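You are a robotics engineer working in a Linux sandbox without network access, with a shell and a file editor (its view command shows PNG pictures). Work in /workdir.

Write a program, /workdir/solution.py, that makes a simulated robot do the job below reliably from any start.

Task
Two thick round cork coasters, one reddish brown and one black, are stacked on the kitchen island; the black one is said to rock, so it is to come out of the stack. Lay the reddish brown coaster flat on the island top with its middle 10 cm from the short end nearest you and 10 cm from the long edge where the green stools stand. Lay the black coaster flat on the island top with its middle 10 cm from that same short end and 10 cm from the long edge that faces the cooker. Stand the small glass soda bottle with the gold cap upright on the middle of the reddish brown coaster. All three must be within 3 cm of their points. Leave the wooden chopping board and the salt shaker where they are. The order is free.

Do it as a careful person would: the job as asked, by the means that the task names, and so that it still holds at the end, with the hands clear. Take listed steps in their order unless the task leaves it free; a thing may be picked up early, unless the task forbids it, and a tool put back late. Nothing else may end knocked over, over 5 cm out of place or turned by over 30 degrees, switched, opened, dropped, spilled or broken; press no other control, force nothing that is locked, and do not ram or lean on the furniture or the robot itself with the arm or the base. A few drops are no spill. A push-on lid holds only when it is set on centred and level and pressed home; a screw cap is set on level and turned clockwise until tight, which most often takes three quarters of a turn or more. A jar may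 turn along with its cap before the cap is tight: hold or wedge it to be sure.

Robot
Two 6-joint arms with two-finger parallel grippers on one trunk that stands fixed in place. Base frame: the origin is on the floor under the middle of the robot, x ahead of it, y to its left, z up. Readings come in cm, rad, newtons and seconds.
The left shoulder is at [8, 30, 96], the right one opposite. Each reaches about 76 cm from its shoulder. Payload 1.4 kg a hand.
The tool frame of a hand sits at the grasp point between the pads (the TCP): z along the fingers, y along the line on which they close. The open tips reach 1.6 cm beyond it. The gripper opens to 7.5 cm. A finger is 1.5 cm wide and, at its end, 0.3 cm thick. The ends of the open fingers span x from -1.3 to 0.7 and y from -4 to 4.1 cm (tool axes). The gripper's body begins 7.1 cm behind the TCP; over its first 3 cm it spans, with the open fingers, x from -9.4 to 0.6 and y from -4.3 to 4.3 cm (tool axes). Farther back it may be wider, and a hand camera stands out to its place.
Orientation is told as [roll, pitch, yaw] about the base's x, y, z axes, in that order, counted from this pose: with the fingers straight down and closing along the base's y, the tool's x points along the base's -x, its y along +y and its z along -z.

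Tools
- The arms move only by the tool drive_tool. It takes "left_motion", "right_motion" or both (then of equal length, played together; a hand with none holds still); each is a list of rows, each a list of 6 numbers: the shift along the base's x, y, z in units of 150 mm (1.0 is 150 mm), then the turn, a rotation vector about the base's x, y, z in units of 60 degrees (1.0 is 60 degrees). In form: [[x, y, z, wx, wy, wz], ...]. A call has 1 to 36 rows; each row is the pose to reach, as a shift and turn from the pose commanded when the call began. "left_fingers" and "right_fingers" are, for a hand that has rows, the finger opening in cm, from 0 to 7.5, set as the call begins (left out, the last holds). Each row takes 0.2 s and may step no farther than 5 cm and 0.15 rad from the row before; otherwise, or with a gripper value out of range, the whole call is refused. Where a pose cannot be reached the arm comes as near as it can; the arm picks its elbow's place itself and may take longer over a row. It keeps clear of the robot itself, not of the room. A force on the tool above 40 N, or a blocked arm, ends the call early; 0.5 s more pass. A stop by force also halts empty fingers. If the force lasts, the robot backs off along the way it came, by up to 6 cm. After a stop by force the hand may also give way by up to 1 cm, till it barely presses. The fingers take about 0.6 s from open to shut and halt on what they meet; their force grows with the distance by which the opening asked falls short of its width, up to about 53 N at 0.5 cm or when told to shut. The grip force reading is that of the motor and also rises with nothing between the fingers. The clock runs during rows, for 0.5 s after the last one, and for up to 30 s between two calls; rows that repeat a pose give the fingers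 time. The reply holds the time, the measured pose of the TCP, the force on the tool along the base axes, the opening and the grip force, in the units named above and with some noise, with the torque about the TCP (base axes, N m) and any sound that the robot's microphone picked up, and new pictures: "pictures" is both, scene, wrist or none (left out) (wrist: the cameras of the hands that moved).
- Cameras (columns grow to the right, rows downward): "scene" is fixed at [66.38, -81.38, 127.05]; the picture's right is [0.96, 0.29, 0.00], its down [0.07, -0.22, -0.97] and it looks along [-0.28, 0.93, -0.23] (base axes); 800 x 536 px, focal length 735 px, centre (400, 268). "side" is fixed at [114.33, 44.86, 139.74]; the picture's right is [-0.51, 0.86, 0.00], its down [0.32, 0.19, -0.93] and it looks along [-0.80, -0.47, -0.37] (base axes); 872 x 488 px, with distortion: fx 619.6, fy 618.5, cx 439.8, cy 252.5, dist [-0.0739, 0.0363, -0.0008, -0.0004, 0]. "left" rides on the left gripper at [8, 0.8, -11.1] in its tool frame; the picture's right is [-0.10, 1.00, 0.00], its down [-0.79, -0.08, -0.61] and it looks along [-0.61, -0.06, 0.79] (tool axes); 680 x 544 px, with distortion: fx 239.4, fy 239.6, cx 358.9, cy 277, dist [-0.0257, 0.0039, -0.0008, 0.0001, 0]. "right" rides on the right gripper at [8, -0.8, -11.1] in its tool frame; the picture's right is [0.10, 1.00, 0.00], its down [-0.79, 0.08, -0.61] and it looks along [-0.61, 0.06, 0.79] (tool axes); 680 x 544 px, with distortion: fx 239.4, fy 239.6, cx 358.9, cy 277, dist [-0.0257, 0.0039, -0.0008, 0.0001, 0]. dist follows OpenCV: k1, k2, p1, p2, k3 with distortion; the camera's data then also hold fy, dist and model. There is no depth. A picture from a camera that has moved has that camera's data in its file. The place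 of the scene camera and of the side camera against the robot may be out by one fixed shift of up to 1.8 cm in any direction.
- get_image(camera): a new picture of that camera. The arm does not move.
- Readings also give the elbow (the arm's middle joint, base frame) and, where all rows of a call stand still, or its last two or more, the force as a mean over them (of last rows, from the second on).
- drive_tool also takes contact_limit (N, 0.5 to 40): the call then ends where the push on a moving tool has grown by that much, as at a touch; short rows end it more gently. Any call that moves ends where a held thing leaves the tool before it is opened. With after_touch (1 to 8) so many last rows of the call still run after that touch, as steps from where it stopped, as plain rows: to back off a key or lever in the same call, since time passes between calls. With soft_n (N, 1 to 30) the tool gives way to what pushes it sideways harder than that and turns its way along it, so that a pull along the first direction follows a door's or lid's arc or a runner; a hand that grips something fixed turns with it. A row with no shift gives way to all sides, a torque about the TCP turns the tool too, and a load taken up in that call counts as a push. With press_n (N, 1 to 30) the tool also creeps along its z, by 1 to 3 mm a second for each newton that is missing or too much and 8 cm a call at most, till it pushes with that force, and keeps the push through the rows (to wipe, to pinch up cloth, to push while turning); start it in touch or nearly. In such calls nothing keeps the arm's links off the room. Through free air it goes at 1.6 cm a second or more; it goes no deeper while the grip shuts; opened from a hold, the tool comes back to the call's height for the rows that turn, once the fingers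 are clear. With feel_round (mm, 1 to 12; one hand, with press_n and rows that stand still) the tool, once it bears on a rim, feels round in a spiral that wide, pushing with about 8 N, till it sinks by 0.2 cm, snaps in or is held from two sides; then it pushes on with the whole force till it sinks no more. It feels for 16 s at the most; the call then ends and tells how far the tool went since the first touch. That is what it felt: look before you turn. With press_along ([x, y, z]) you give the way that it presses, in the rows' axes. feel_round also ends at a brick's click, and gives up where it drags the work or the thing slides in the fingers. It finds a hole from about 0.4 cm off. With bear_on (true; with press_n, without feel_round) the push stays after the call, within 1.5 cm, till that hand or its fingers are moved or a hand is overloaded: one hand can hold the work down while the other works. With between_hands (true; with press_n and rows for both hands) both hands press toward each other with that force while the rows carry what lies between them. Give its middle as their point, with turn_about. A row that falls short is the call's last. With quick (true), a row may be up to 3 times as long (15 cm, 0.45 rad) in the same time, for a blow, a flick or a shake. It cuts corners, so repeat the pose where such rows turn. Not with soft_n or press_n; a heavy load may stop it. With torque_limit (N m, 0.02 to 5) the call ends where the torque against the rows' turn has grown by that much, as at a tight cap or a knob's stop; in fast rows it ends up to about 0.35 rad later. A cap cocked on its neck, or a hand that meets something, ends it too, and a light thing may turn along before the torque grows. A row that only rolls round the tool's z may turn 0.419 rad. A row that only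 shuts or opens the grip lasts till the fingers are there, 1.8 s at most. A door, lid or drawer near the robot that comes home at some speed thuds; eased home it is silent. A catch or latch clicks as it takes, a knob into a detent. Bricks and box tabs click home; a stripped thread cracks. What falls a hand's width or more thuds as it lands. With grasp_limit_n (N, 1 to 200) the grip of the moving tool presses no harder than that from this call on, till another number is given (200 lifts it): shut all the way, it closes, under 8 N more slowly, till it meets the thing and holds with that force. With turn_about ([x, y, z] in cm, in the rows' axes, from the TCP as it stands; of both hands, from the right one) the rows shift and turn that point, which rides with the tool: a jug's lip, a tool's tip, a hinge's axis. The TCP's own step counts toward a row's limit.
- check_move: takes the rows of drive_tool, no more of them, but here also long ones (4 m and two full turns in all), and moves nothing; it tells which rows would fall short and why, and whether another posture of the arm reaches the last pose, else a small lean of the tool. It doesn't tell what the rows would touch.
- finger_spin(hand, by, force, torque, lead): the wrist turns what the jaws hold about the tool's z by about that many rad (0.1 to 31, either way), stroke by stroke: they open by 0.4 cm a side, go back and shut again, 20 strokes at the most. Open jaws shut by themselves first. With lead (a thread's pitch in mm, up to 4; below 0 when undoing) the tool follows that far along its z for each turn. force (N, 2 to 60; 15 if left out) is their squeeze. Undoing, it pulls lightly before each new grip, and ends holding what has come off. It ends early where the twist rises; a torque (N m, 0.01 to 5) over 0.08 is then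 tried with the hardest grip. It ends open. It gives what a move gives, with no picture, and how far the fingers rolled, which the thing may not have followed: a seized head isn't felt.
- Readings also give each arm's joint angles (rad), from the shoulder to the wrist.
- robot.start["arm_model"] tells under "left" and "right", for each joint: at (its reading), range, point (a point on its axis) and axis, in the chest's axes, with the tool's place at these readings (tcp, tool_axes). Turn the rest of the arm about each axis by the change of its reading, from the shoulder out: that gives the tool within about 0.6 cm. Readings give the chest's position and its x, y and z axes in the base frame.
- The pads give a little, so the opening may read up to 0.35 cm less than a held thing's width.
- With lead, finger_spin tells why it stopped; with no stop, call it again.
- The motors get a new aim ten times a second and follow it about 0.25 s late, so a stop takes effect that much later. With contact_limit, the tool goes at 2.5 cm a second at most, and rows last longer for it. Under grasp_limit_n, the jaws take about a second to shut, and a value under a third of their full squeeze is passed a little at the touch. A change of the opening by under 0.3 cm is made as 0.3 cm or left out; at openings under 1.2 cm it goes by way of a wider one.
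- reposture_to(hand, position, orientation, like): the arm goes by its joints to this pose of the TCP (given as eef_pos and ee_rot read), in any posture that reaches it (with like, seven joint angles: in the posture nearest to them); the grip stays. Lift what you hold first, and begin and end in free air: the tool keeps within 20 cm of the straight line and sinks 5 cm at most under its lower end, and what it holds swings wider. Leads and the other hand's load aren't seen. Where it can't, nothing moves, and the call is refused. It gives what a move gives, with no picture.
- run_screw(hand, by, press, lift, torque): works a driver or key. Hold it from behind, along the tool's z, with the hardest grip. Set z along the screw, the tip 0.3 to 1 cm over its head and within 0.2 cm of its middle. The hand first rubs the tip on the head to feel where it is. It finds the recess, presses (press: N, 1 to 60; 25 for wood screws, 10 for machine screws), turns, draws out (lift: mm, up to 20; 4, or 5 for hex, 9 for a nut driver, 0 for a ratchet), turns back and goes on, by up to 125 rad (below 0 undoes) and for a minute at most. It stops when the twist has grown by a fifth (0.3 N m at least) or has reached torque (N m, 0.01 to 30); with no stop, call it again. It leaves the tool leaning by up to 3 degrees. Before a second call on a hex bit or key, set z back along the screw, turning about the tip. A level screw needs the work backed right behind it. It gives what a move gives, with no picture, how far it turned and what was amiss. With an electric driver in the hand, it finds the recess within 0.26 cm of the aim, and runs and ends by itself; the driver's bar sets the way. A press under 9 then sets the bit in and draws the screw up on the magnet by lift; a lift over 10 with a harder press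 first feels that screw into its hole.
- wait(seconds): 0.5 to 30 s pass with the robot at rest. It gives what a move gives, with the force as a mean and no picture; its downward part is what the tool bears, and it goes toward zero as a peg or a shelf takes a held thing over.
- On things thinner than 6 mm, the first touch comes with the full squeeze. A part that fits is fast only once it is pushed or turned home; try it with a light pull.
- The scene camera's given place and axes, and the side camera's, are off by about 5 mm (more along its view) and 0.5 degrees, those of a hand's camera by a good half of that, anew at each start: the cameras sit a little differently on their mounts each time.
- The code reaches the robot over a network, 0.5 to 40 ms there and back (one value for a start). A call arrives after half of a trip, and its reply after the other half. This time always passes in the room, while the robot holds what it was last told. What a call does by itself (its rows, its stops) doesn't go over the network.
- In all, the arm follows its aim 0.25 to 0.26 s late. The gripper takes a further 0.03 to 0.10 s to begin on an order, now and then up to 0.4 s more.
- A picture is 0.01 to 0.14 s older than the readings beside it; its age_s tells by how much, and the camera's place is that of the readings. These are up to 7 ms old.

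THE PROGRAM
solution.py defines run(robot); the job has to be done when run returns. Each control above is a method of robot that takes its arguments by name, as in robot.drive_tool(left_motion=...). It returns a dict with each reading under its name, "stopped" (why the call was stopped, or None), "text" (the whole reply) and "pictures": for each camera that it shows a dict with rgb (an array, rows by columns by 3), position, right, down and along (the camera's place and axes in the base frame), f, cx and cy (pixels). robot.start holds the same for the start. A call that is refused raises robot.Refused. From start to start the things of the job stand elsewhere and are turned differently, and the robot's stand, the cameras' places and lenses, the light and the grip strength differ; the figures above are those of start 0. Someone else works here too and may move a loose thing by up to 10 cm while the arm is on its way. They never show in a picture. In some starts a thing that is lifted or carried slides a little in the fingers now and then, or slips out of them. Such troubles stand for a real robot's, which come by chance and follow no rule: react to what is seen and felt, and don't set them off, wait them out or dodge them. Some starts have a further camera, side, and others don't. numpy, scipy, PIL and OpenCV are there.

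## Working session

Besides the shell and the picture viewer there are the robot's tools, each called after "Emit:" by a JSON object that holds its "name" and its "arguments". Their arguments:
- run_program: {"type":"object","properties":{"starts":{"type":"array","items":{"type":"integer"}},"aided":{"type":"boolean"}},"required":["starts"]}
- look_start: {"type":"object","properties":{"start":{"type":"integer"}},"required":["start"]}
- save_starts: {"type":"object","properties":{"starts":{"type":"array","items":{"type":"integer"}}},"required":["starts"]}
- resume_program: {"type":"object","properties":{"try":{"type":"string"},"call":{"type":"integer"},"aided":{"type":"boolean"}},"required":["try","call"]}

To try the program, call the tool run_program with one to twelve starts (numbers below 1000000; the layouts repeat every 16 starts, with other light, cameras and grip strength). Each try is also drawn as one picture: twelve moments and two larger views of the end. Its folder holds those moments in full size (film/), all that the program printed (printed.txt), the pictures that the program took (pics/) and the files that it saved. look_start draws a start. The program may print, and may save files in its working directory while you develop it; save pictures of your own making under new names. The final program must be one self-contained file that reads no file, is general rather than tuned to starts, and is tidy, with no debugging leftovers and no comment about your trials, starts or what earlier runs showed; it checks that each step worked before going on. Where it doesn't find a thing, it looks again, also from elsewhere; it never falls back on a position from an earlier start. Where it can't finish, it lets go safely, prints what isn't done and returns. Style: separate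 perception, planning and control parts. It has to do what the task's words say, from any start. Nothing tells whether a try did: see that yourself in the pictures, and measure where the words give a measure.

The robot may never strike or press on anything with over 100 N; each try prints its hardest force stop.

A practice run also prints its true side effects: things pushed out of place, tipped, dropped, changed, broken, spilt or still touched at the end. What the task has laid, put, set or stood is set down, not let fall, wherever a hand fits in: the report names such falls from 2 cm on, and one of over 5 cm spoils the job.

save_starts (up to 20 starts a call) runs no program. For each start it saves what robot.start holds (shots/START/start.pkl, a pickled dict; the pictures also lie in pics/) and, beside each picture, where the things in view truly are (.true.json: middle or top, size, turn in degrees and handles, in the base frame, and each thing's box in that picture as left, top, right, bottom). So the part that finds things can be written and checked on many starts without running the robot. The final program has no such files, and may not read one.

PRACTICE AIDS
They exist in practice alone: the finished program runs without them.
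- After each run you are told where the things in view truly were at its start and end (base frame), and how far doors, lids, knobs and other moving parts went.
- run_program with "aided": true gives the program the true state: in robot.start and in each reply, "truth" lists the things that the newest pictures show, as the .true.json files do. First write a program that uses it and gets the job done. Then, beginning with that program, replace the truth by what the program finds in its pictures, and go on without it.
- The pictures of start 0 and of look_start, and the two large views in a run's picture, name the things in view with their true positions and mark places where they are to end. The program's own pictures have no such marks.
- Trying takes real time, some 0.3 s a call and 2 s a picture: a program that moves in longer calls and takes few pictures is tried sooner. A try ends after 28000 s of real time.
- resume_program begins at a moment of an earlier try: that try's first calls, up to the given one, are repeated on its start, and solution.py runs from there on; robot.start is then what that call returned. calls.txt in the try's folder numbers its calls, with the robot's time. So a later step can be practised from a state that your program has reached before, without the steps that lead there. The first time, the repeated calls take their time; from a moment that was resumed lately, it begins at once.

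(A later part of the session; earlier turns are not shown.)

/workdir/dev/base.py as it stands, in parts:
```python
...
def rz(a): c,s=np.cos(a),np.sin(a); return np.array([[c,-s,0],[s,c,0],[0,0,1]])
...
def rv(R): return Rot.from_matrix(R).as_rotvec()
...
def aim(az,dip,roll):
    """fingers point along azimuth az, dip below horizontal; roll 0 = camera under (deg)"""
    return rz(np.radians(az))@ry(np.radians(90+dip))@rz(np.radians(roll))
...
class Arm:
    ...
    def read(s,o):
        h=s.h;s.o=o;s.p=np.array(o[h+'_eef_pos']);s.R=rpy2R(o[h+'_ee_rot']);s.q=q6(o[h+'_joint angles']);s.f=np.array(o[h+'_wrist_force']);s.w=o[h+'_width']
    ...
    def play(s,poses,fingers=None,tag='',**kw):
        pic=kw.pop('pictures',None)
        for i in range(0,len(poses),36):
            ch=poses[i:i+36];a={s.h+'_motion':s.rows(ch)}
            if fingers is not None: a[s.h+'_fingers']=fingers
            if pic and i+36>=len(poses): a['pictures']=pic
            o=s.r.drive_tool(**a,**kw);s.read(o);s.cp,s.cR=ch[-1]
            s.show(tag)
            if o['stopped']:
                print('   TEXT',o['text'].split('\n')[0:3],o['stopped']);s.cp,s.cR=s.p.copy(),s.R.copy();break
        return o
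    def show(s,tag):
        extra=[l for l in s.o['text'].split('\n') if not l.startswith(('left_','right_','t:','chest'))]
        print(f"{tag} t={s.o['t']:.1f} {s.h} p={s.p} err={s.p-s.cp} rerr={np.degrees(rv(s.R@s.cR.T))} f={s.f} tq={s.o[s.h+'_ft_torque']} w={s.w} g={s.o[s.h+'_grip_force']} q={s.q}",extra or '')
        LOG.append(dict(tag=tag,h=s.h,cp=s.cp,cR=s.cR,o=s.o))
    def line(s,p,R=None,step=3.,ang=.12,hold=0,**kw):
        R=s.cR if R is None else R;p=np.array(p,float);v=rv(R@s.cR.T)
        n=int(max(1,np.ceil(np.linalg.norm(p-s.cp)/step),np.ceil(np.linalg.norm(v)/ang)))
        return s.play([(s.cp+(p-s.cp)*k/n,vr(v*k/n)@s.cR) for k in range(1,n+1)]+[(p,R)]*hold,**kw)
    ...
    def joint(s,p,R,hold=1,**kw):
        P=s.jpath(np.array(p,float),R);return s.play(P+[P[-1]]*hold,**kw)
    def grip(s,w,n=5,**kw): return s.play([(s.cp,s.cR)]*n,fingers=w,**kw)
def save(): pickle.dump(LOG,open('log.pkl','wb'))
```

View /workdir/runs/002_start0/film.png

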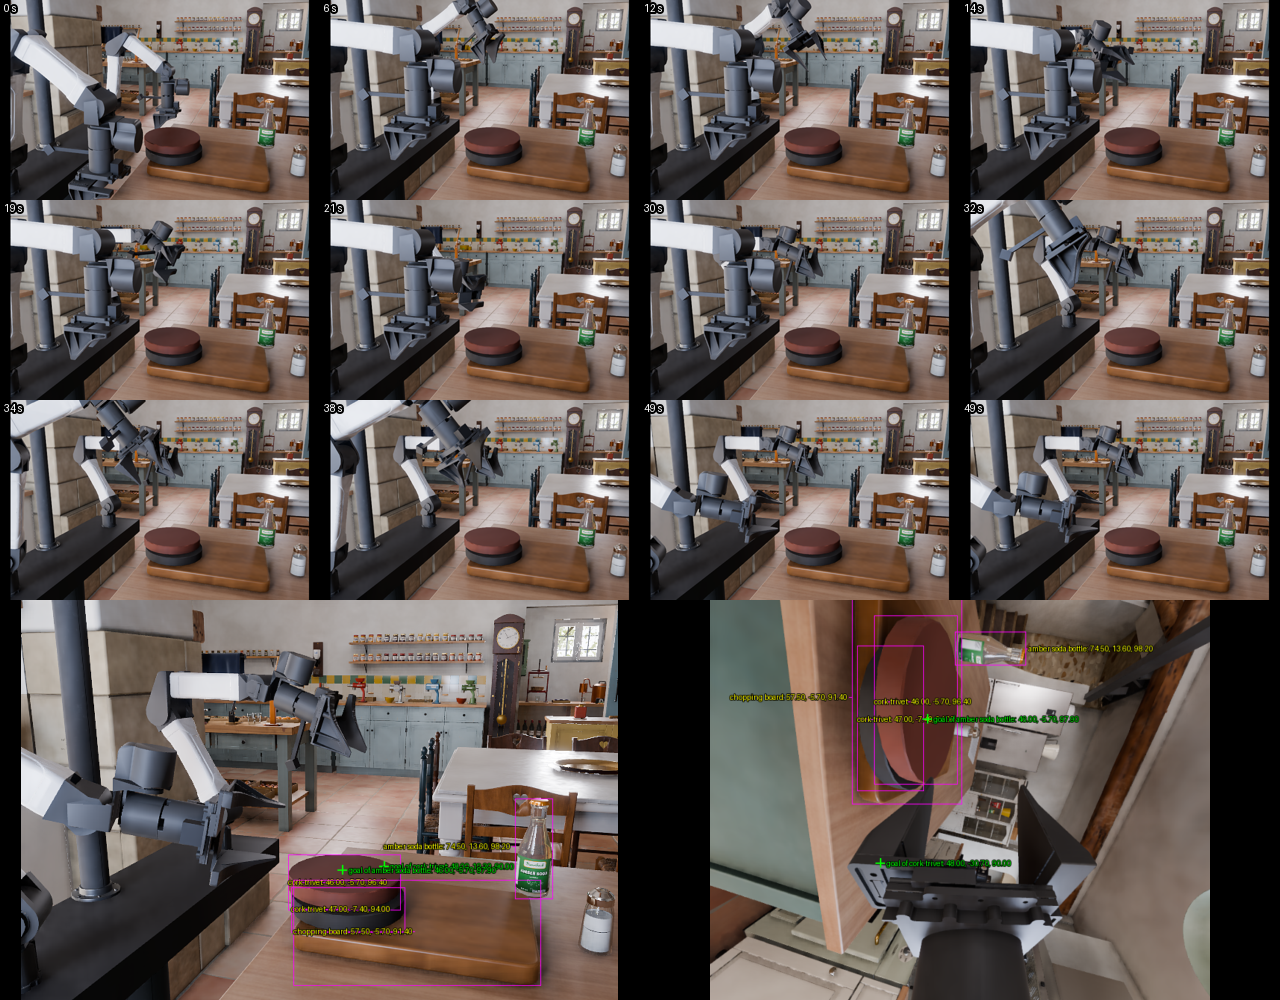

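```bash
cd /workdir; cat > dev/viz.py <<'EOF'
import numpy as np,cv2,pickle,json
from base import *
def proj(c,P,R=None,t=None):
    R=np.array([c['right'],c['down'],c['along']]) if R is None else R
    t=np.array(c['position']) if t is None else t
    X=(np.asarray(P,float)-t)@R.T;z=X[...,2];x=X[...,0]/z;y=X[...,1]/z
    k=c.get('dist',[0]*5);r2=x*x+y*y;g=1+k[0]*r2+k[1]*r2*r2
    xd=x*g+2*k[2]*x*y+k[3]*(r2+2*x*x);yd=y*g+k[2]*(r2+2*y*y)+2*k[3]*x*y
    uv=np.stack([c['f']*xd+c['cx'],c.get('fy',c['f'])*yd+c['cy']],-1)
    uv[(z<1)|(r2>6)]=np.nan
    return uv
def circ(c,r,z,n=90):
    a=np.linspace(0,2*np.pi,n);return np.c_[c[0]+r*np.cos(a),c[1]+r*np.sin(a),np.full(n,z)]
def rect(c,sx,sy,yaw,z,n=60):
    K=np.array([[1,1],[1,-1],[-1,-1],[-1,1],[1,1]])*[sx/2,sy/2]
    P=np.vstack([np.linspace(K[i],K[i+1],n) for i in range(4)])@rz(np.radians(yaw))[:2,:2].T+c[:2]
    return np.c_[P,np.full(len(P),z)]
def curves(truth):
    C=[]
    for t in truth:
        if t['name']=='cork trivet': C+=[circ(t['centre'],8.5,z) for z in t['foot_top_z']]
        if t['name']=='island top': C+=[rect(np.array(t['top'])+rz(np.radians(t['yaw']))@[0,-.2,0],126,70,t['yaw'],90)]
        if t['name']=='chopping board': C+=[rect(np.array(t['centre']),32,24,t['yaw'],92.8)]
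        if 'bottle' in t['name']: C+=[circ(t['centre'],2.7,t['foot_top_z'][0]),circ(t['centre'],1.4,t['foot_top_z'][1])]
    return C
def draw(c,C,col=(0,255,0),im=None,R=None,t=None):
    im=np.ascontiguousarray(c['rgb'][...,::-1]).copy() if im is None else im
    for P in C:
        uv=proj(c,P,R,t)
        for a,b in zip(uv,uv[1:]):
            if np.isfinite(a).all() and np.isfinite(b).all() and np.abs(a).max()<3000: cv2.line(im,tuple((a*16).astype(int)),tuple((b*16).astype(int)),col,1,cv2.LINE_AA,4)
    return im
def sheet(ims,cols,path,w=None):
    h0,w0=ims[0].shape[:2];w=w or w0;h=int(h0*w/w0)
    ims=[cv2.resize(i,(w,h),interpolation=cv2.INTER_AREA) for i in ims]
    while len(ims)%cols: ims.append(np.zeros_like(ims[0]))
    cv2.imwrite(path,np.vstack([np.hstack(ims[i:i+cols]) for i in range(0,len(ims),cols)]),[cv2.IMWRITE_JPEG_QUALITY,90] if path.endswith('jpg') else [])
EOF
cd dev; python3 -c "
from viz import *
L=pickle.load(open('../runs/002_start0/log.pkl','rb'))
T=json.load(open('../shots/0/pics/000_scene.true.json'))['things']
ims=[]
for e in L:
    c=e['o']['pictures'].get(e['h'])
    if c is None: continue
    im=draw(c,curves(T));cv2.putText(im,e['tag'],(5,20),0,.6,(0,255,255),2);ims.append(im)
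print(L[4]['o']['truth'])
sheet([ims[i] for i in (0,2,3,4,5,7,8,9,10)],3,'o.jpg',600)
"
```

```text
[{'name': 'cork trivet', 'centre': [46.0, -5.7, 96.4], 'size': [17.0, 17.0, 2.4], 'yaw': -180.0, 'tilt': 0, 'foot_top_z': [95.2, 97.6]}, {'name': 'island top', 'top': [101.0, -5.5, 90.0], 'size': [122.0, 66.0], 'yaw': 0.0}, {'name': 'cork trivet', 'centre': [47.0, -7.4, 94.0], 'size': [17.0, 17.0, 2.4], 'yaw': -180.0, 'tilt': 0, 'foot_top_z': [92.8, 95.2]}, {'name': 'amber soda bottle', 'centre': [74.5, 13.6, 98.2], 'size': [5.4, 5.4, 16.5], 'yaw': -2.0, 'tilt': 0, 'foot_top_z': [90.0, 106.5]}, {'name': 'chopping board', 'centre': [57.5, -5.7, 91.4], 'size': [32.0, 24.0, 2.8], 'yaw': 180.0, 'tilt': 0, 'foot_top_z': [90.0, 92.8]}]
```

View /workdir/dev/o.jpg

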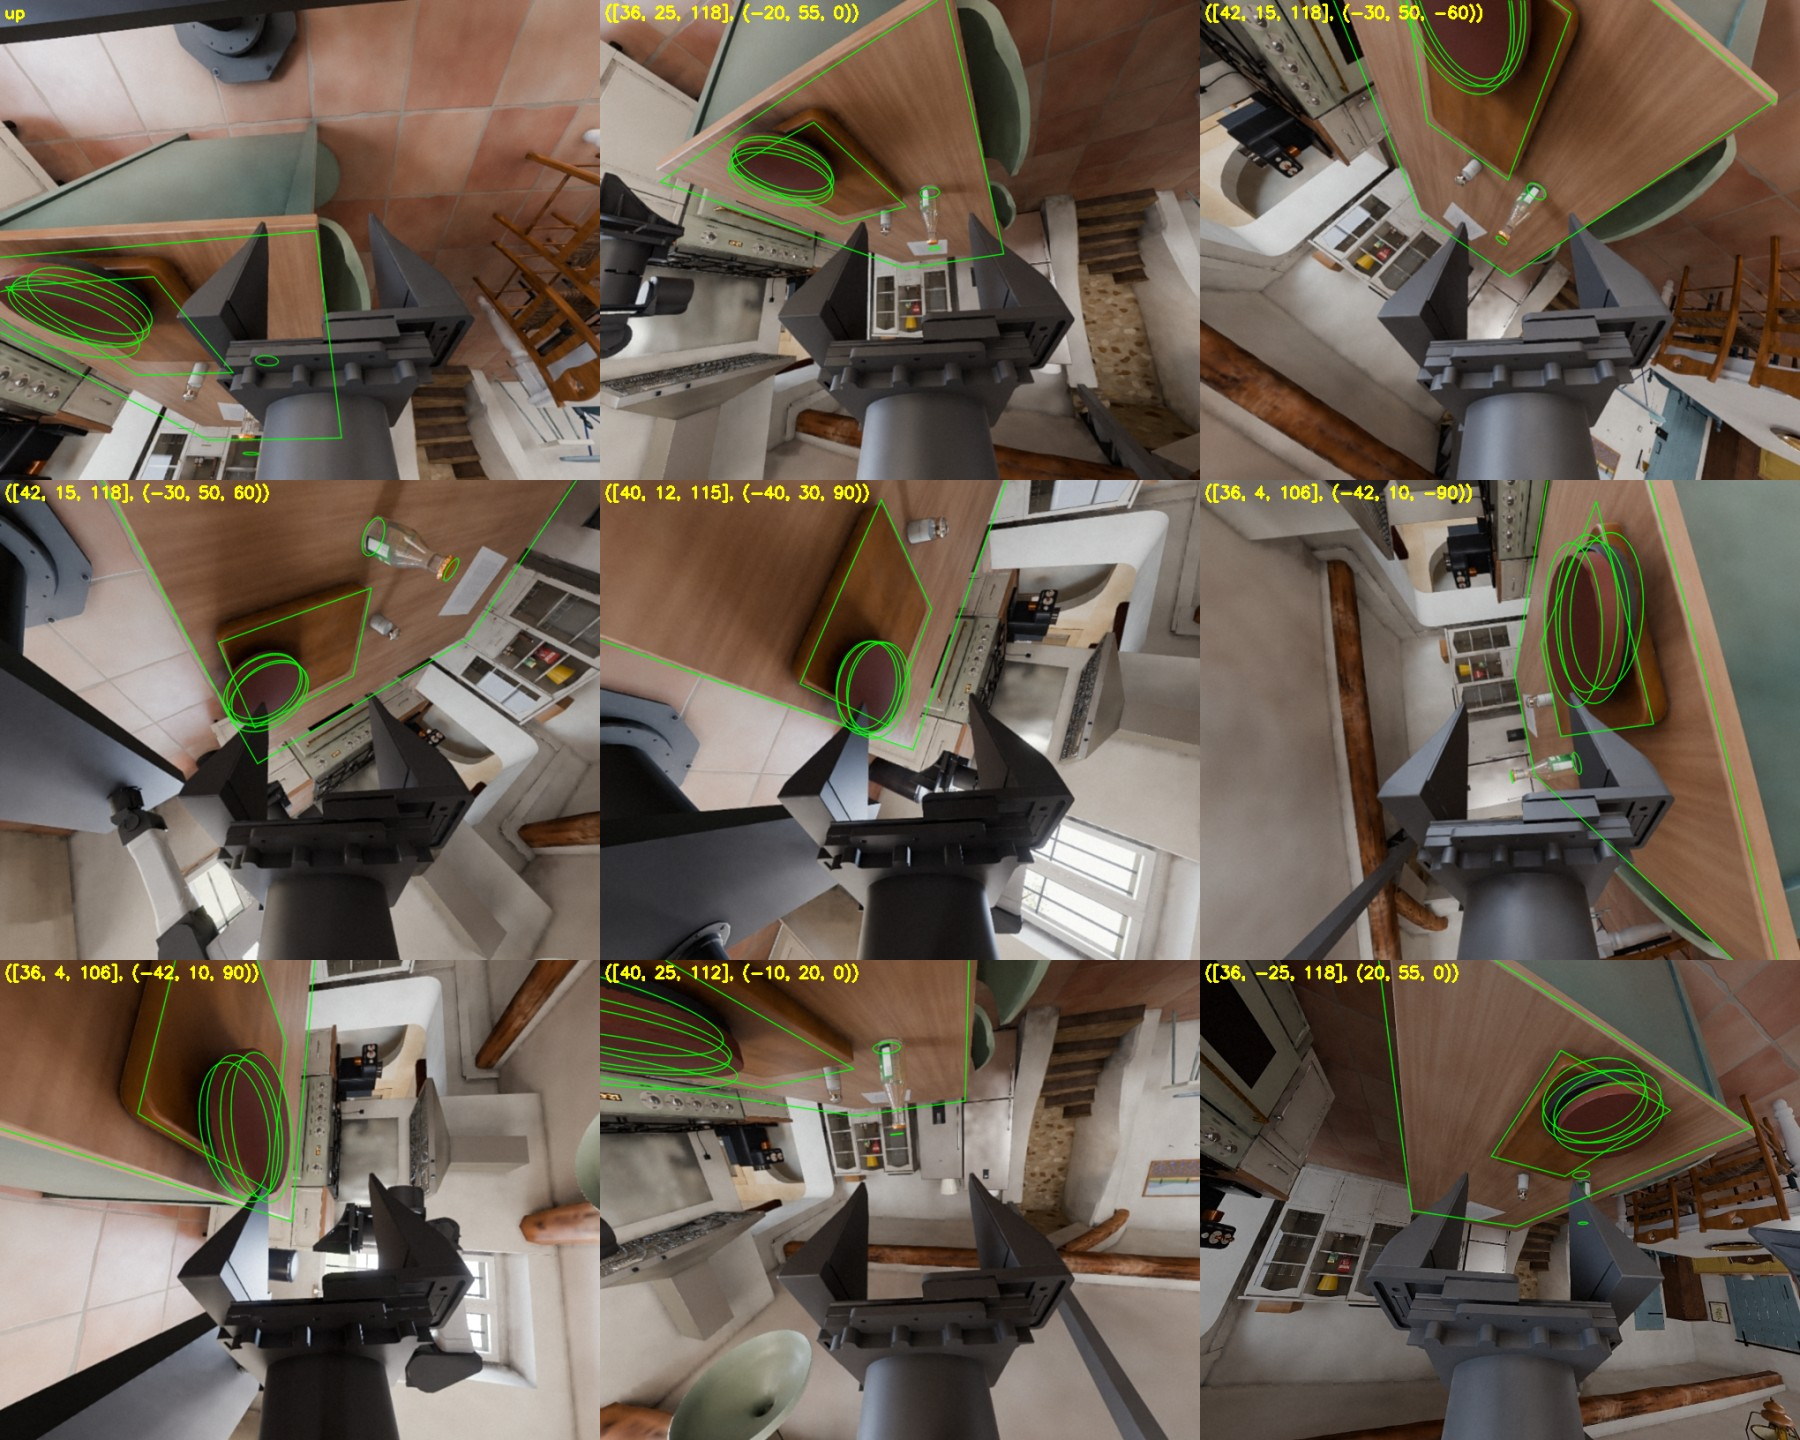

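```bash
cd /workdir; cat > dev/x2.py <<'EOF'
def run(robot):
    L=Arm(robot,'left');R=Arm(robot,'right')
    try:
        L.line([30.6,30,102],tag='up')
        R.line([30.6,-30,102],tag='up')
        R.joint([52,-26,104],aim(0,30,90),tag='pre')
        for roll in (90,-90):
          for dip,w in [(0,7.5),(0,2.4),(10,7.5),(10,2.4),(25,7.5),(45,7.5)]:
            R.joint([62,-28,106],aim(0,dip,roll),tag='pre',fingers=w) if dip==0 and w>7 else None
            R.line([62,-28,98.5],aim(0,dip,roll),tag='pre',hold=3,fingers=w)
            R.line([62,-28,90.5],step=.25,tag=f'TOUCH {roll} {dip} {w}',contact_limit=6,pictures='both')
            R.line([62,-28,100],tag='pre')
    finally: save()
EOF
cat dev/base.py dev/x2.py > solution.py
```

```text
(no output)
```

Emit:
{"name": "run_program", "arguments": {"starts": [12], "aided": true}}

```text
start 12: the program ran to its end; ended at 92 s after 41 calls; force stops 0; side effects: none; picture: runs/003_start12/film.png
truly, at the start (base frame, cm): cork trivet middle [62.0, 4.3, 96.4], turned -180.0 degrees; island top top [101.0, 4.5, 90.0], turned 0.0 degrees; cork trivet middle [63.0, 2.6, 94.0], turned -180.0 degrees; amber soda bottle middle [68.1, 31.2, 98.2], turned -160.0 degrees; right stool seat middle [65.9, 30.8, 74.7], slid to 13.5 (shut 0.0, open 14.0)
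truly, at the end (base frame, cm): cork trivet middle [62.0, 4.3, 96.4], turned -180.0 degrees; island top top [101.0, 4.5, 90.0], turned 0.0 degrees; cork trivet middle [63.0, 2.6, 94.0], turned -180.0 degrees; amber soda bottle middle [68.1, 31.2, 98.2], turned -160.0 degrees; chopping board middle [73.5, 4.3, 91.4], turned -180.0 degrees; right stool seat middle [65.9, 30.8, 74.7], slid to 13.5 (shut 0.0, open 14.0)
truly, parts that move: right stool seat slides from 0 (shut) to 140 (open) mm: 135 at the start, 135 to 135 on the way, 135 at the end
.07 -0.73  1.73 -1.54] ["right joints allow a turn about the tool's z of: [3.491, -0.524]"]
pre t=78.2 right p=[ 61.54 -27.99  97.74] err=[-0.46  0.01 -0.76] rerr=[-0.69  2.09  0.11] f=[ 0.7  0.4 -2.2] tq=[-0.06, -0.07, -0.05] w=7.5 g=0.1 q=[ 0.16  0.4   1.89 -0.24  1.71 -1.51] ["right joints allow a turn about the tool's z of: [3.491, -0.524]"]
TOUCH -90 25 7.5 t=83.2 right p=[ 62.06 -27.83  94.6 ] err=[0.06 0.17 4.1 ] rerr=[-0.4   0.2   0.18] f=[ 2.   0.6 -1. ] tq=[0.0, 0.05, -0.06] w=7.49 g=0.1 q=[ 0.16  0.48  1.94 -0.41  1.72 -1.51] ["right joints allow a turn about the tool's z of: [3.491, -0.524]", "stopped in row 23 (right hand): the force on the tool changed by as much as was asked; the commanded pose now lies on the row's line, as far along as the tool got"]
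   TEXT ['t: 83.2', 'left_eef_pos: [30.44, 30.05, 101.88]', 'left_ee_rot: [0.007, 0.007, -0.009]'] stopped in row 23 (right hand): the force on the tool changed by as much as was asked; the commanded pose now lies on the row's line, as far along as the tool got
pre t=84.2 right p=[ 61.84 -27.83  99.05] err=[-0.16  0.17 -0.95] rerr=[-0.23  1.72 -0.02] f=[-2.2 -0.4 -2.9] tq=[-0.01, -0.16, 0.02] w=7.5 g=0.1 q=[ 0.16  0.39  1.85 -0.2   1.72 -1.51] ["right joints allow a turn about the tool's z of: [3.491, -0.524]"]
pre t=85.9 right p=[ 61.59 -27.86  98.54] err=[-0.41  0.14  0.04] rerr=[-0.23  0.83 -0.1 ] f=[-5.6  0.9 -2.1] tq=[-0.1, -0.04, 0.02] w=7.5 g=0.1 q=[ 0.15  0.49  1.46  0.42  1.68 -1.46] ["right joints allow a turn about the tool's z of: [3.491, -0.524]"]
TOUCH -90 45 7.5 t=91.0 right p=[ 61.66 -27.92  94.04] err=[-0.34  0.08  3.54] rerr=[-0.23  0.88 -0.16] f=[ 3.2 -0.3  0.1] tq=[-0.05, 0.13, 0.04] w=7.5 g=0.1 q=[ 0.15  0.53  1.58  0.27  1.68 -1.46] ["right joints allow a turn about the tool's z of: [3.491, -0.524]", "stopped in row 23 (right hand): the force on the tool changed by as much as was asked; the commanded pose now lies on the row's line, as far along as the tool got"]
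   TEXT ['t: 91.0', 'left_eef_pos: [30.44, 30.04, 101.88]', 'left_ee_rot: [0.007, 0.007, -0.009]'] stopped in row 23 (right hand): the force on the tool changed by as much as was asked; the commanded pose now lies on the row's line, as far along as the tool got
pre t=92.0 right p=[ 62.08 -28.1   98.57] err=[ 0.08 -0.1  -1.43] rerr=[ 0.23  1.43 -0.06] f=[ 3.5  1.  -0.6] tq=[-0.03, -0.12, -0.04] w=7.5 g=0.1 q=[ 0.14  0.52  1.39  0.48  1.67 -1.46] ["right joints allow a turn about the tool's z of: [3.665, -0.524]"]
```

```bash
cd /workdir; grep TOUCH runs/003_start12/printed.txt | cut -c1-190; cd dev; python3 -c "
from viz import *
L=pickle.load(open('../runs/003_start12/log.pkl','rb'))
ims=[]
for e in L:
    c=e['o']['pictures'].get('scene')
    if c is None: continue
    im=cv2.resize(c['rgb'][300:536,0:300,::-1],None,fx=1.5,fy=1.5);cv2.putText(im,e['tag'],(5,20),0,.6,(0,255,255),2);ims.append(im)
sheet(ims,4,'o.jpg')
"
```

```text
TOUCH 90 0 7.5 t=13.8 right p=[ 62.03 -27.87  97.08] err=[0.03 0.13 6.58] rerr=[-0.41 -3.79 -0.17] f=[ 0.1 -0.2 -1.6] tq=[0.03, -0.09, 0.02] w=7.5 g=0.1 q=[-0.06  0.67  2.14 -1.3   1.52  1.5
TOUCH 90 0 2.4 t=17.4 right p=[ 62.03 -27.91  97.37] err=[0.03 0.09 6.87] rerr=[-0.23  0.91 -0.19] f=[ 0.6 -0.5 -1. ] tq=[-0.04, -0.02, 0.0] w=2.41 g=0.0 q=[-0.06  0.6   2.14 -1.15  1.52  1.
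TOUCH 90 10 7.5 t=21.8 right p=[ 61.94 -28.07  97.27] err=[-0.06 -0.07  6.77] rerr=[ 0.29  0.42 -0.01] f=[ 0.4 -0.9 -1.5] tq=[0.01, 0.0, -0.02] w=7.47 g=0.2 q=[-0.06  0.49  2.1  -0.84  1.51 
TOUCH 90 10 2.4 t=30.3 right p=[ 62.26 -28.14  93.68] err=[ 0.26 -0.14  3.18] rerr=[ 0.29 -2.91  0.04] f=[-0.1  1.6 -1.3] tq=[-0.05, 0.06, -0.02] w=2.41 g=0.0 q=[-0.07  0.64  2.12 -1.06  1.5
TOUCH 90 25 7.5 t=37.8 right p=[ 62.12 -28.07  94.82] err=[ 0.12 -0.07  4.32] rerr=[ 0.12 -0.6   0.1 ] f=[ 0.2  0.3 -1.8] tq=[-0.01, 0.01, -0.05] w=7.49 g=0.0 q=[-0.06  0.47  1.97 -0.44  1.5
TOUCH 90 45 7.5 t=45.4 right p=[ 61.79 -28.02  94.41] err=[-0.21 -0.02  3.91] rerr=[ 0.12  0.71 -0.13] f=[-5.3  1.  -1.5] tq=[0.03, -0.08, -0.02] w=7.5 g=0.1 q=[-0.05  0.51  1.59  0.26  1.53
TOUCH -90 0 7.5 t=57.5 right p=[ 62.06 -28.12  97.19] err=[ 0.06 -0.12  6.69] rerr=[ 0.12 -4.31  0.12] f=[ 0.   0.4 -0.2] tq=[0.01, -0.07, 0.01] w=7.5 g=0.0 q=[ 0.16  0.68  2.11 -1.3   1.72 
TOUCH -90 0 2.4 t=61.1 right p=[ 62.06 -28.12  97.8 ] err=[ 0.06 -0.12  7.3 ] rerr=[-0.29  0.62  0.07] f=[ 0.5  0.4 -0.7] tq=[-0.01, -0.03, -0.01] w=2.41 g=0.1 q=[ 0.16  0.6   2.11 -1.13  1.
TOUCH -90 10 7.5 t=67.2 right p=[ 62.1  -27.93  95.59] err=[0.1  0.07 5.09] rerr=[ 0.   -0.39  0.13] f=[2.3 0.4 1.2] tq=[0.0, 0.19, 0.03] w=7.49 g=0.1 q=[ 0.16  0.56  2.09 -0.91  1.73 -1.54]
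TOUCH -90 10 2.4 t=75.3 right p=[ 62.06 -28.    93.32] err=[0.06 0.   2.82] rerr=[ 0.29 -0.79 -0.16] f=[-0.6 -0.5 -2.1] tq=[0.06, -0.08, 0.0] w=2.41 g=0.0 q=[ 0.16  0.63  2.1  -1.    1.73 -1
TOUCH -90 25 7.5 t=83.2 right p=[ 62.06 -27.83  94.6 ] err=[0.06 0.17 4.1 ] rerr=[-0.4   0.2   0.18] f=[ 2.   0.6 -1. ] tq=[0.0, 0.05, -0.06] w=7.49 g=0.1 q=[ 0.16  0.48  1.94 -0.41  1.72 -1
TOUCH -90 45 7.5 t=91.0 right p=[ 61.66 -27.92  94.04] err=[-0.34  0.08  3.54] rerr=[-0.23  0.88 -0.16] f=[ 3.2 -0.3  0.1] tq=[-0.05, 0.13, 0.04] w=7.5 g=0.1 q=[ 0.15  0.53  1.58  0.27  1.68
```

View /workdir/dev/o.jpg

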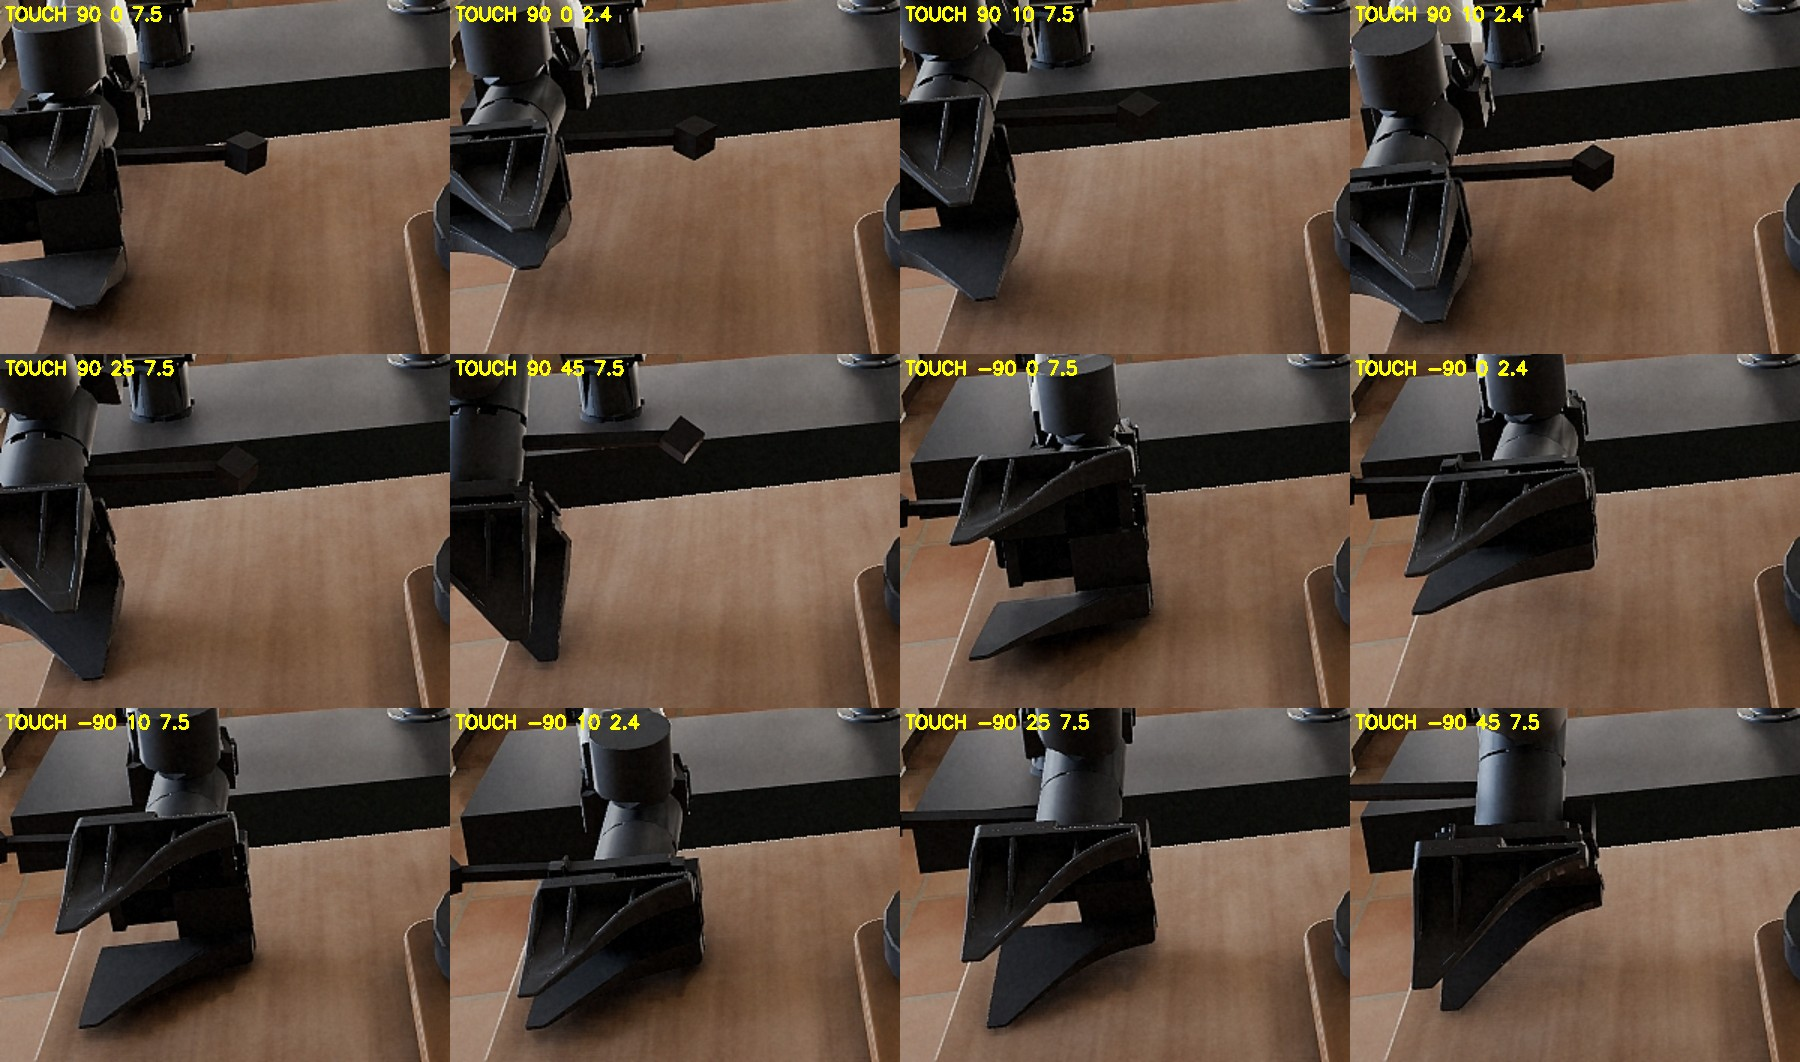

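```bash
cd /workdir; python3 - <<'EOF'
s=open('dev/base.py').read()
s=s.replace('''LOG=[]
''','''LOG=[]
_OUT=open('log.txt','w') if __name__!='base' else None
def say(*a): print(*a,file=_OUT,flush=True)
def tippose(tip,az,dip,roll,w):
    R=aim(az,dip,roll);return np.array(tip,float)+R[:,1]*np.sign(roll)*w/2-R[:,2]*1.6,R
def things(o,name): return [t for t in o.get('truth',[]) if name in t['name']]
''')
s=s.replace("print('   TEXT',o['text'].split('\\n')[0:3],o['stopped']);","")
s=s.replace('''        print(f"{tag} t={s.o['t']:.1f} {s.h} p={s.p} err={s.p-s.cp} rerr={np.degrees(rv(s.R@s.cR.T))} f={s.f} tq={s.o[s.h+'_ft_torque']} w={s.w} g={s.o[s.h+'_grip_force']} q={s.q}",extra or '')''',
'''        extra=[l[:150] for l in extra if 'joints allow' not in l]
        tr=[(t['centre'],t['tilt']) for t in s.o.get('truth',[]) if 'trivet' in t['name'] or 'bottle' in t['name']] if s.o['pictures'] else ''
        say(f"{tag} t={s.o['t']:.1f} {s.h[0]} p={s.p} e={s.p-s.cp} r={np.degrees(rv(s.R@s.cR.T)).round(1)} f={s.f} w={s.w} g={s.o[s.h+'_grip_force']}",extra or '',tr)''')
open('dev/base.py','w').write(s)
EOF
cat > dev/x3.py <<'EOF'
def move_coaster(A,c,zb,az,roll,goal,az2,depth,back):
    u=np.array([np.cos(np.radians(az)),np.sin(np.radians(az)),0]);Z=np.array([0,0,1.])
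    rim=np.array([c[0],c[1],zb])-8.5*u;w=6.
    A.joint(*tippose(rim-4*u+8*Z,az,15,roll,w),tag='above',fingers=w,pictures='both')
    A.line(*tippose(rim-3*u-1.1*Z,az,15,roll,w),tag='pre',step=1.5,hold=4,pictures='both')
    A.line(*tippose(rim+depth*u-1.1*Z,az,15,roll,w),tag='in',step=.6,hold=2,pictures='both')
    A.line(*tippose(rim+depth*u+.3*Z,az,8,roll,w),tag='scoop',step=.4,ang=.04,hold=2,pictures='both')
    A.grip(0,n=6,tag='shut',pictures='both')
    A.line(*tippose(rim+depth*u+3*Z,az,2,roll,2.4),tag='lift',step=.6,ang=.04,hold=2,pictures='both')
    u2=np.array([np.cos(np.radians(az2)),np.sin(np.radians(az2)),0]);rim2=np.array([goal[0],goal[1],90])-8.5*u2
    A.line(*tippose(rim2+depth*u2+(zb-90+3)*Z,az2,2,roll,2.4),tag='carry',step=1.5,ang=.06,hold=2,pictures='both')
    A.line(*tippose(rim2+depth*u2+3*Z,az2,10,roll,2.4),tag='lower',step=.6,ang=.04,hold=2,pictures='both')
    A.grip(4,n=4,tag='loosen',pictures='both')
    A.line(*tippose(rim2+depth*u2+.8*Z,az2,25,roll,4),tag='down',step=.4,ang=.04,hold=2,pictures='both')
    p,R=tippose(rim2+(depth-.6)*u2+.6*Z,az2,40,roll,7.)
    A.line(p,R,tag='steep',step=.6,ang=.06,hold=2,pictures='both',fingers=7.)
    A.line(*tippose(rim2-3*u2+.6*Z,az2,40,roll,7.),tag='out',step=.6,hold=1,pictures='both')
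    A.line(A.cp+[0,0,10],tag='up',pictures='both')
def run(robot):
    L=Arm(robot,'left');R=Arm(robot,'right')
    try:
        red,black=sorted(things(robot.start,'trivet'),key=lambda t:-t['centre'][2])
        isl=things(robot.start,'island')[0]['top']
        L.line([30.6,30,102],tag='up')
        R.line([30.6,-30,102],tag='up')
        move_coaster(L,red['centre'],95.2,-40,90,(isl[0]-53,isl[1]+24.8),-20,1.6,0)
        L.joint([36,30,115],aim(0,50,0),tag='park')
        move_coaster(R,black['centre'],92.8,5,-90,(isl[0]-53,isl[1]-25.2),20,2.3,0)
    finally: save()
EOF
cat dev/base.py dev/x3.py > solution.py
```

```text
(no output)
```

Emit:
{"name": "run_program", "arguments": {"starts": [12], "aided": true}}

```text
start 12: the program ran to its end; ended at 80 s after 29 calls; force stops 0; side effects: none; picture: runs/004_start12/film.png
truly, at the start (base frame, cm): cork trivet middle [62.0, 4.3, 96.4], turned -180.0 degrees; island top top [101.0, 4.5, 90.0], turned 0.0 degrees; cork trivet middle [63.0, 2.6, 94.0], turned -180.0 degrees; amber soda bottle middle [68.1, 31.2, 98.2], turned -160.0 degrees; right stool seat middle [65.9, 30.8, 74.7], slid to 13.5 (shut 0.0, open 14.0)
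truly, at the end (base frame, cm): cork trivet middle [50.2, -18.9, 93.6], turned -165.0 degrees; island top top [101.0, 4.5, 90.0], turned 0.0 degrees; cork trivet middle [49.6, -20.6, 91.2], turned -165.0 degrees; amber soda bottle middle [68.1, 31.2, 98.2], turned -160.0 degrees
truly, parts that move: right stool seat slides from 0 (shut) to 140 (open) mm: 135 at the start, 135 to 135 on the way, 135 at the end
```

```bash
cd /workdir; cat $(ls -d runs/* | tail -1)/log.txt
```

```text
up t=1.6 l p=[ 30.47  30.06 101.89] e=[-0.13  0.06 -0.11] r=[0.  0.2 0. ] f=[-3.1 -0.9 -3.4] w=7.5 g=0.1  
up t=3.1 r p=[ 30.39 -29.88 101.52] e=[-0.21  0.12 -0.48] r=[-0.   0.4  0. ] f=[-1.5 -0.1 -2.9] w=7.5 g=0.0  
above t=7.6 l p=[ 51.9   13.02 106.22] e=[ 0.06  0.19 -0.29] r=[0.  0.7 0.3] f=[ 4.1 -1.5  1.4] w=6.01 g=0.1  [([62.0, 4.3, 96.4], 0), ([63.0, 2.6, 94.0], 0), ([68.1, 31.2, 98.2], 0)]
pre t=10.3 l p=[52.8  12.44 97.82] e=[0.2  0.25 0.41] r=[-0.3 -0.2  0.2] f=[0.2 1.2 2.1] w=6.01 g=0.1  [([62.0, 4.3, 96.4], 0), ([63.0, 2.6, 94.0], 0), ([68.1, 31.2, 98.2], 0)]
in t=12.9 l p=[56.03  9.42 97.71] e=[-0.1   0.19  0.3 ] r=[-0.1 -0.8 -0.2] f=[-3.   2.6  0.7] w=6.01 g=0.2  [([62.6, 3.8, 96.4], 0), ([63.1, 2.5, 94.0], 0), ([68.1, 31.2, 98.2], 0)]
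scoop t=14.6 l p=[55.89  9.56 99.08] e=[0.07 0.07 0.39] r=[-0.  -0.5  0.1] f=[-0.1 -0.6  2.3] w=6.01 g=0.1  [([62.7, 3.7, 96.4], 0), ([63.1, 2.5, 94.0], 0), ([68.1, 31.2, 98.2], 0)]
shut t=16.8 l p=[55.87  9.5  99.05] e=[0.05 0.01 0.36] r=[-0.  -0.5  0.1] f=[0.8 0.7 0.7] w=0.0 g=43.5  [([62.7, 3.7, 96.4], 0), ([63.1, 2.5, 94.0], 0), ([68.1, 31.2, 98.2], 0)]
lift t=18.3 l p=[55.48  9.71 99.84] e=[-0.04 -0.03  0.38] r=[ 0.2 -0.4 -0. ] f=[ 0.5 -1.2  2.4] w=0.0 g=44.2  [([62.7, 3.7, 96.4], 0), ([63.1, 2.5, 94.0], 0), ([68.1, 31.2, 98.2], 0)]
carry t=23.1 l p=[40.34 32.28 99.59] e=[0.29 0.09 0.13] r=[ 0.  -0.4 -0. ] f=[ 2.  -0.1 -1.9] w=0.0 g=43.9  [([62.7, 3.7, 96.4], 0), ([63.1, 2.5, 94.0], 0), ([68.1, 31.2, 98.2], 0)]
lower t=25.8 l p=[40.32 32.18 94.57] e=[0.09 0.05 0.11] r=[-0.5 -0.2 -0.1] f=[ 0.3  0.3 -0.8] w=0.0 g=44.3  [([62.7, 3.7, 96.4], 0), ([63.1, 2.5, 94.0], 0), ([68.1, 31.2, 98.2], 0)]
loosen t=27.7 l p=[40.27 32.18 94.55] e=[0.04 0.05 0.09] r=[-0.1 -0.1 -0.1] f=[ 1.1 -0.1 -1.4] w=4.0 g=0.0  [([62.7, 3.7, 96.4], 0), ([63.1, 2.5, 94.0], 0), ([68.1, 31.2, 98.2], 0)]
down t=30.1 l p=[40.76 31.95 93.02] e=[-0.19  0.08 -0.27] r=[-0.5  0.1 -0.2] f=[-0.1  1.8 -2. ] w=4.0 g=0.1  [([62.7, 3.7, 96.4], 0), ([63.1, 2.5, 94.0], 0), ([68.1, 31.2, 98.2], 0)]
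steep t=32.0 l p=[41.78 31.51 94.23] e=[-0.13 -0.   -0.08] r=[-0.6 -0.4  0.1] f=[-2.2  0.8 -0.8] w=6.99 g=0.1  [([62.7, 3.7, 96.4], 0), ([63.1, 2.5, 94.0], 0), ([68.1, 31.2, 98.2], 0)]
out t=34.2 l p=[38.41 33.05 94.65] e=[0.25 0.17 0.34] r=[ 0.  -0.8  0.4] f=[ 2.6 -1.6  0. ] w=6.99 g=0.0  [([62.7, 3.7, 96.4], 0), ([63.1, 2.5, 94.0], 0), ([68.1, 31.2, 98.2], 0)]
up t=35.5 l p=[ 38.25  33.   104.07] e=[ 0.09  0.12 -0.24] r=[-0.1 -0.2  0.2] f=[-1.9  0.6 -3.2] w=6.99 g=0.1  [([62.7, 3.7, 96.4], 0), ([63.1, 2.5, 94.0], 0), ([68.1, 31.2, 98.2], 0)]
park t=39.1 l p=[ 35.94  30.01 114.98] e=[-0.06  0.01 -0.02] r=[-0.1 -0.3 -0.3] f=[-1.7  1.  -1.4] w=6.99 g=0.1  
above t=43.6 r p=[ 49.87   1.45 104.66] e=[0.09 0.01 0.55] r=[ 0.6  0.2 -0. ] f=[-0.4 -0.9  1.6] w=6.01 g=0.2  [([62.7, 3.7, 96.4], 0), ([63.1, 2.5, 94.0], 0), ([68.1, 31.2, 98.2], 0)]
pre t=46.3 r p=[50.71  1.57 95.57] e=[-0.07  0.04  0.56] r=[ 0.7 -0.5 -0.1] f=[-0.9  0.   0.5] w=6.01 g=0.1  [([62.7, 3.7, 96.4], 0), ([63.1, 2.5, 94.0], 0), ([68.1, 31.2, 98.2], 0)]
in t=49.1 r p=[55.83  1.93 95.5 ] e=[-0.23 -0.06  0.49] r=[ 0.9 -0.6 -0.2] f=[-3.7 -3.9  0.3] w=6.01 g=0.0  [([62.7, 3.7, 96.4], 0), ([63.1, 2.5, 94.0], 0), ([68.1, 31.2, 98.2], 0)]
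scoop t=50.8 r p=[55.73  1.94 96.22] e=[ 0.07 -0.02 -0.07] r=[-0.1  0.6  0.2] f=[ 0.7  0.  -0.1] w=6.01 g=1.1  [([62.9, 3.6, 96.5], 1), ([63.2, 2.4, 94.1], 1), ([68.1, 31.2, 98.2], 0)]
shut t=57.3 r p=[55.78  2.01 97.08] e=[0.12 0.05 0.79] r=[ 1.3 -1.3 -0.1] f=[-0.7 -2.   0.4] w=4.68 g=57.2  [([63.0, 3.6, 97.3], 5), ([63.5, 2.5, 94.8], 6), ([68.1, 31.2, 98.2], 0)]
lift t=58.9 r p=[55.44  1.83 96.5 ] e=[ 0.17 -0.09 -0.56] r=[-0.4  1.3  0.4] f=[0.9 1.4 1.4] w=4.68 g=56.9  [([62.7, 3.5, 96.9], 3), ([63.4, 2.3, 94.5], 3), ([68.1, 31.2, 98.2], 0)]
carry t=63.8 r p=[ 40.64 -23.26  94.93] e=[-0.07  0.09 -2.13] r=[-0.7  4.1 -0.4] f=[ 2.5  1.7 -2.8] w=4.68 g=56.8  [([47.7, -19.9, 94.8], 6), ([48.6, -20.8, 92.2], 7), ([68.1, 31.2, 98.2], 0)]
lower t=65.8 r p=[ 40.93 -23.27  95.24] e=[0.04 0.02 0.78] r=[ 0.5 -1.7 -0. ] f=[-1.   0.  -2.6] w=4.68 g=57.2  [([48.0, -19.8, 95.0], 8), ([48.8, -20.8, 92.4], 9), ([68.1, 31.2, 98.2], 0)]
loosen t=71.9 r p=[ 40.95 -23.27  95.19] e=[0.06 0.02 0.73] r=[ 0.5 -1.6 -0. ] f=[-0.6  0.6 -1.4] w=4.68 g=57.1  [([48.0, -19.8, 94.9], 8), ([48.8, -20.8, 92.4], 8), ([68.1, 31.2, 98.2], 0)]
down t=74.3 r p=[ 42.88 -22.69  97.03] e=[1.27 0.34 3.74] r=[ 1.9 -8.5  0.3] f=[-0.9  0.2  0.8] w=4.68 g=57.5  [([49.9, -19.2, 95.9], 15), ([50.3, -20.4, 93.4], 16), ([68.1, 31.2, 98.2], 0)]
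steep t=76.2 r p=[ 42.46 -22.74  94.4 ] e=[-0.11 -0.06  0.09] r=[ 0.3 -0.4  0.2] f=[-3.9 -1.7 -0.8] w=6.98 g=0.0  [([50.2, -18.9, 93.6], 0), ([49.6, -20.6, 91.2], 0), ([68.1, 31.2, 98.2], 0)]
out t=78.6 r p=[ 38.46 -24.27  94.64] e=[0.3  0.01 0.33] r=[ 0.1 -0.4 -0.1] f=[ 2.3  1.2 -0.3] w=6.98 g=0.1  [([50.2, -18.9, 93.6], 0), ([49.6, -20.6, 91.2], 0), ([68.1, 31.2, 98.2], 0)]
up t=79.9 r p=[ 38.14 -24.4  103.8 ] e=[-0.02 -0.12 -0.51] r=[-0.1  0.5 -0.1] f=[-1.3 -0.1 -4.2] w=6.98 g=0.0  [([50.2, -18.9, 93.6], 0), ([49.6, -20.6, 91.2], 0), ([68.1, 31.2, 98.2], 0)]
```

```bash
cd /workdir/dev; cat > show.py <<'EOF'
import sys,glob
from viz import *
def load(run=None):
    d=sorted(glob.glob('/workdir/runs/*'))[-1] if run is None else glob.glob(f'/workdir/runs/{run}*')[0]
    return pickle.load(open(d+'/log.pkl','rb'))
def cropat(c,P,half=14,size=400):
    uv=proj(c,[P])[0];r=c['f']*half/((np.array(P)-c['position'])@c['along'])
    M=np.array([[size/2/r,0,size/2-uv[0]*size/2/r],[0,size/2/r,size/2-uv[1]*size/2/r]])
    return cv2.warpAffine(c['rgb'][...,::-1],M,(size,size),flags=cv2.INTER_CUBIC)
def gam(im,g=.7): return (255*(im/255.)**g).astype(np.uint8)
def steps(L,idx,path='o.jpg',size=300,cols=6,half=13):
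    rows=[[],[]]
    for i in idx:
        e=L[i];P=e['o'][e['h']+'_eef_pos'];pc=e['o']['pictures']
        a=gam(cropat(pc['scene'],P,half,size)) if 'scene' in pc else np.zeros((size,size,3),np.uint8)
        b=gam(cv2.resize(pc[e['h']]['rgb'][60:400,190:530,::-1],(size,size)))
        cv2.putText(a,f"{i} {e['tag']}",(5,20),0,.6,(0,255,255),2);rows[0].append(a);rows[1].append(b)
    ims=[np.vstack(x) for x in zip(*rows)]
    sheet(ims,cols,path)
if __name__=='__main__':
    steps(load(sys.argv[1]),[int(a) for a in sys.argv[2:]])
EOF
python3 show.py 004 3 4 5 6 17 18 19 20 23 25 26 27
```

```text
(no output)
```

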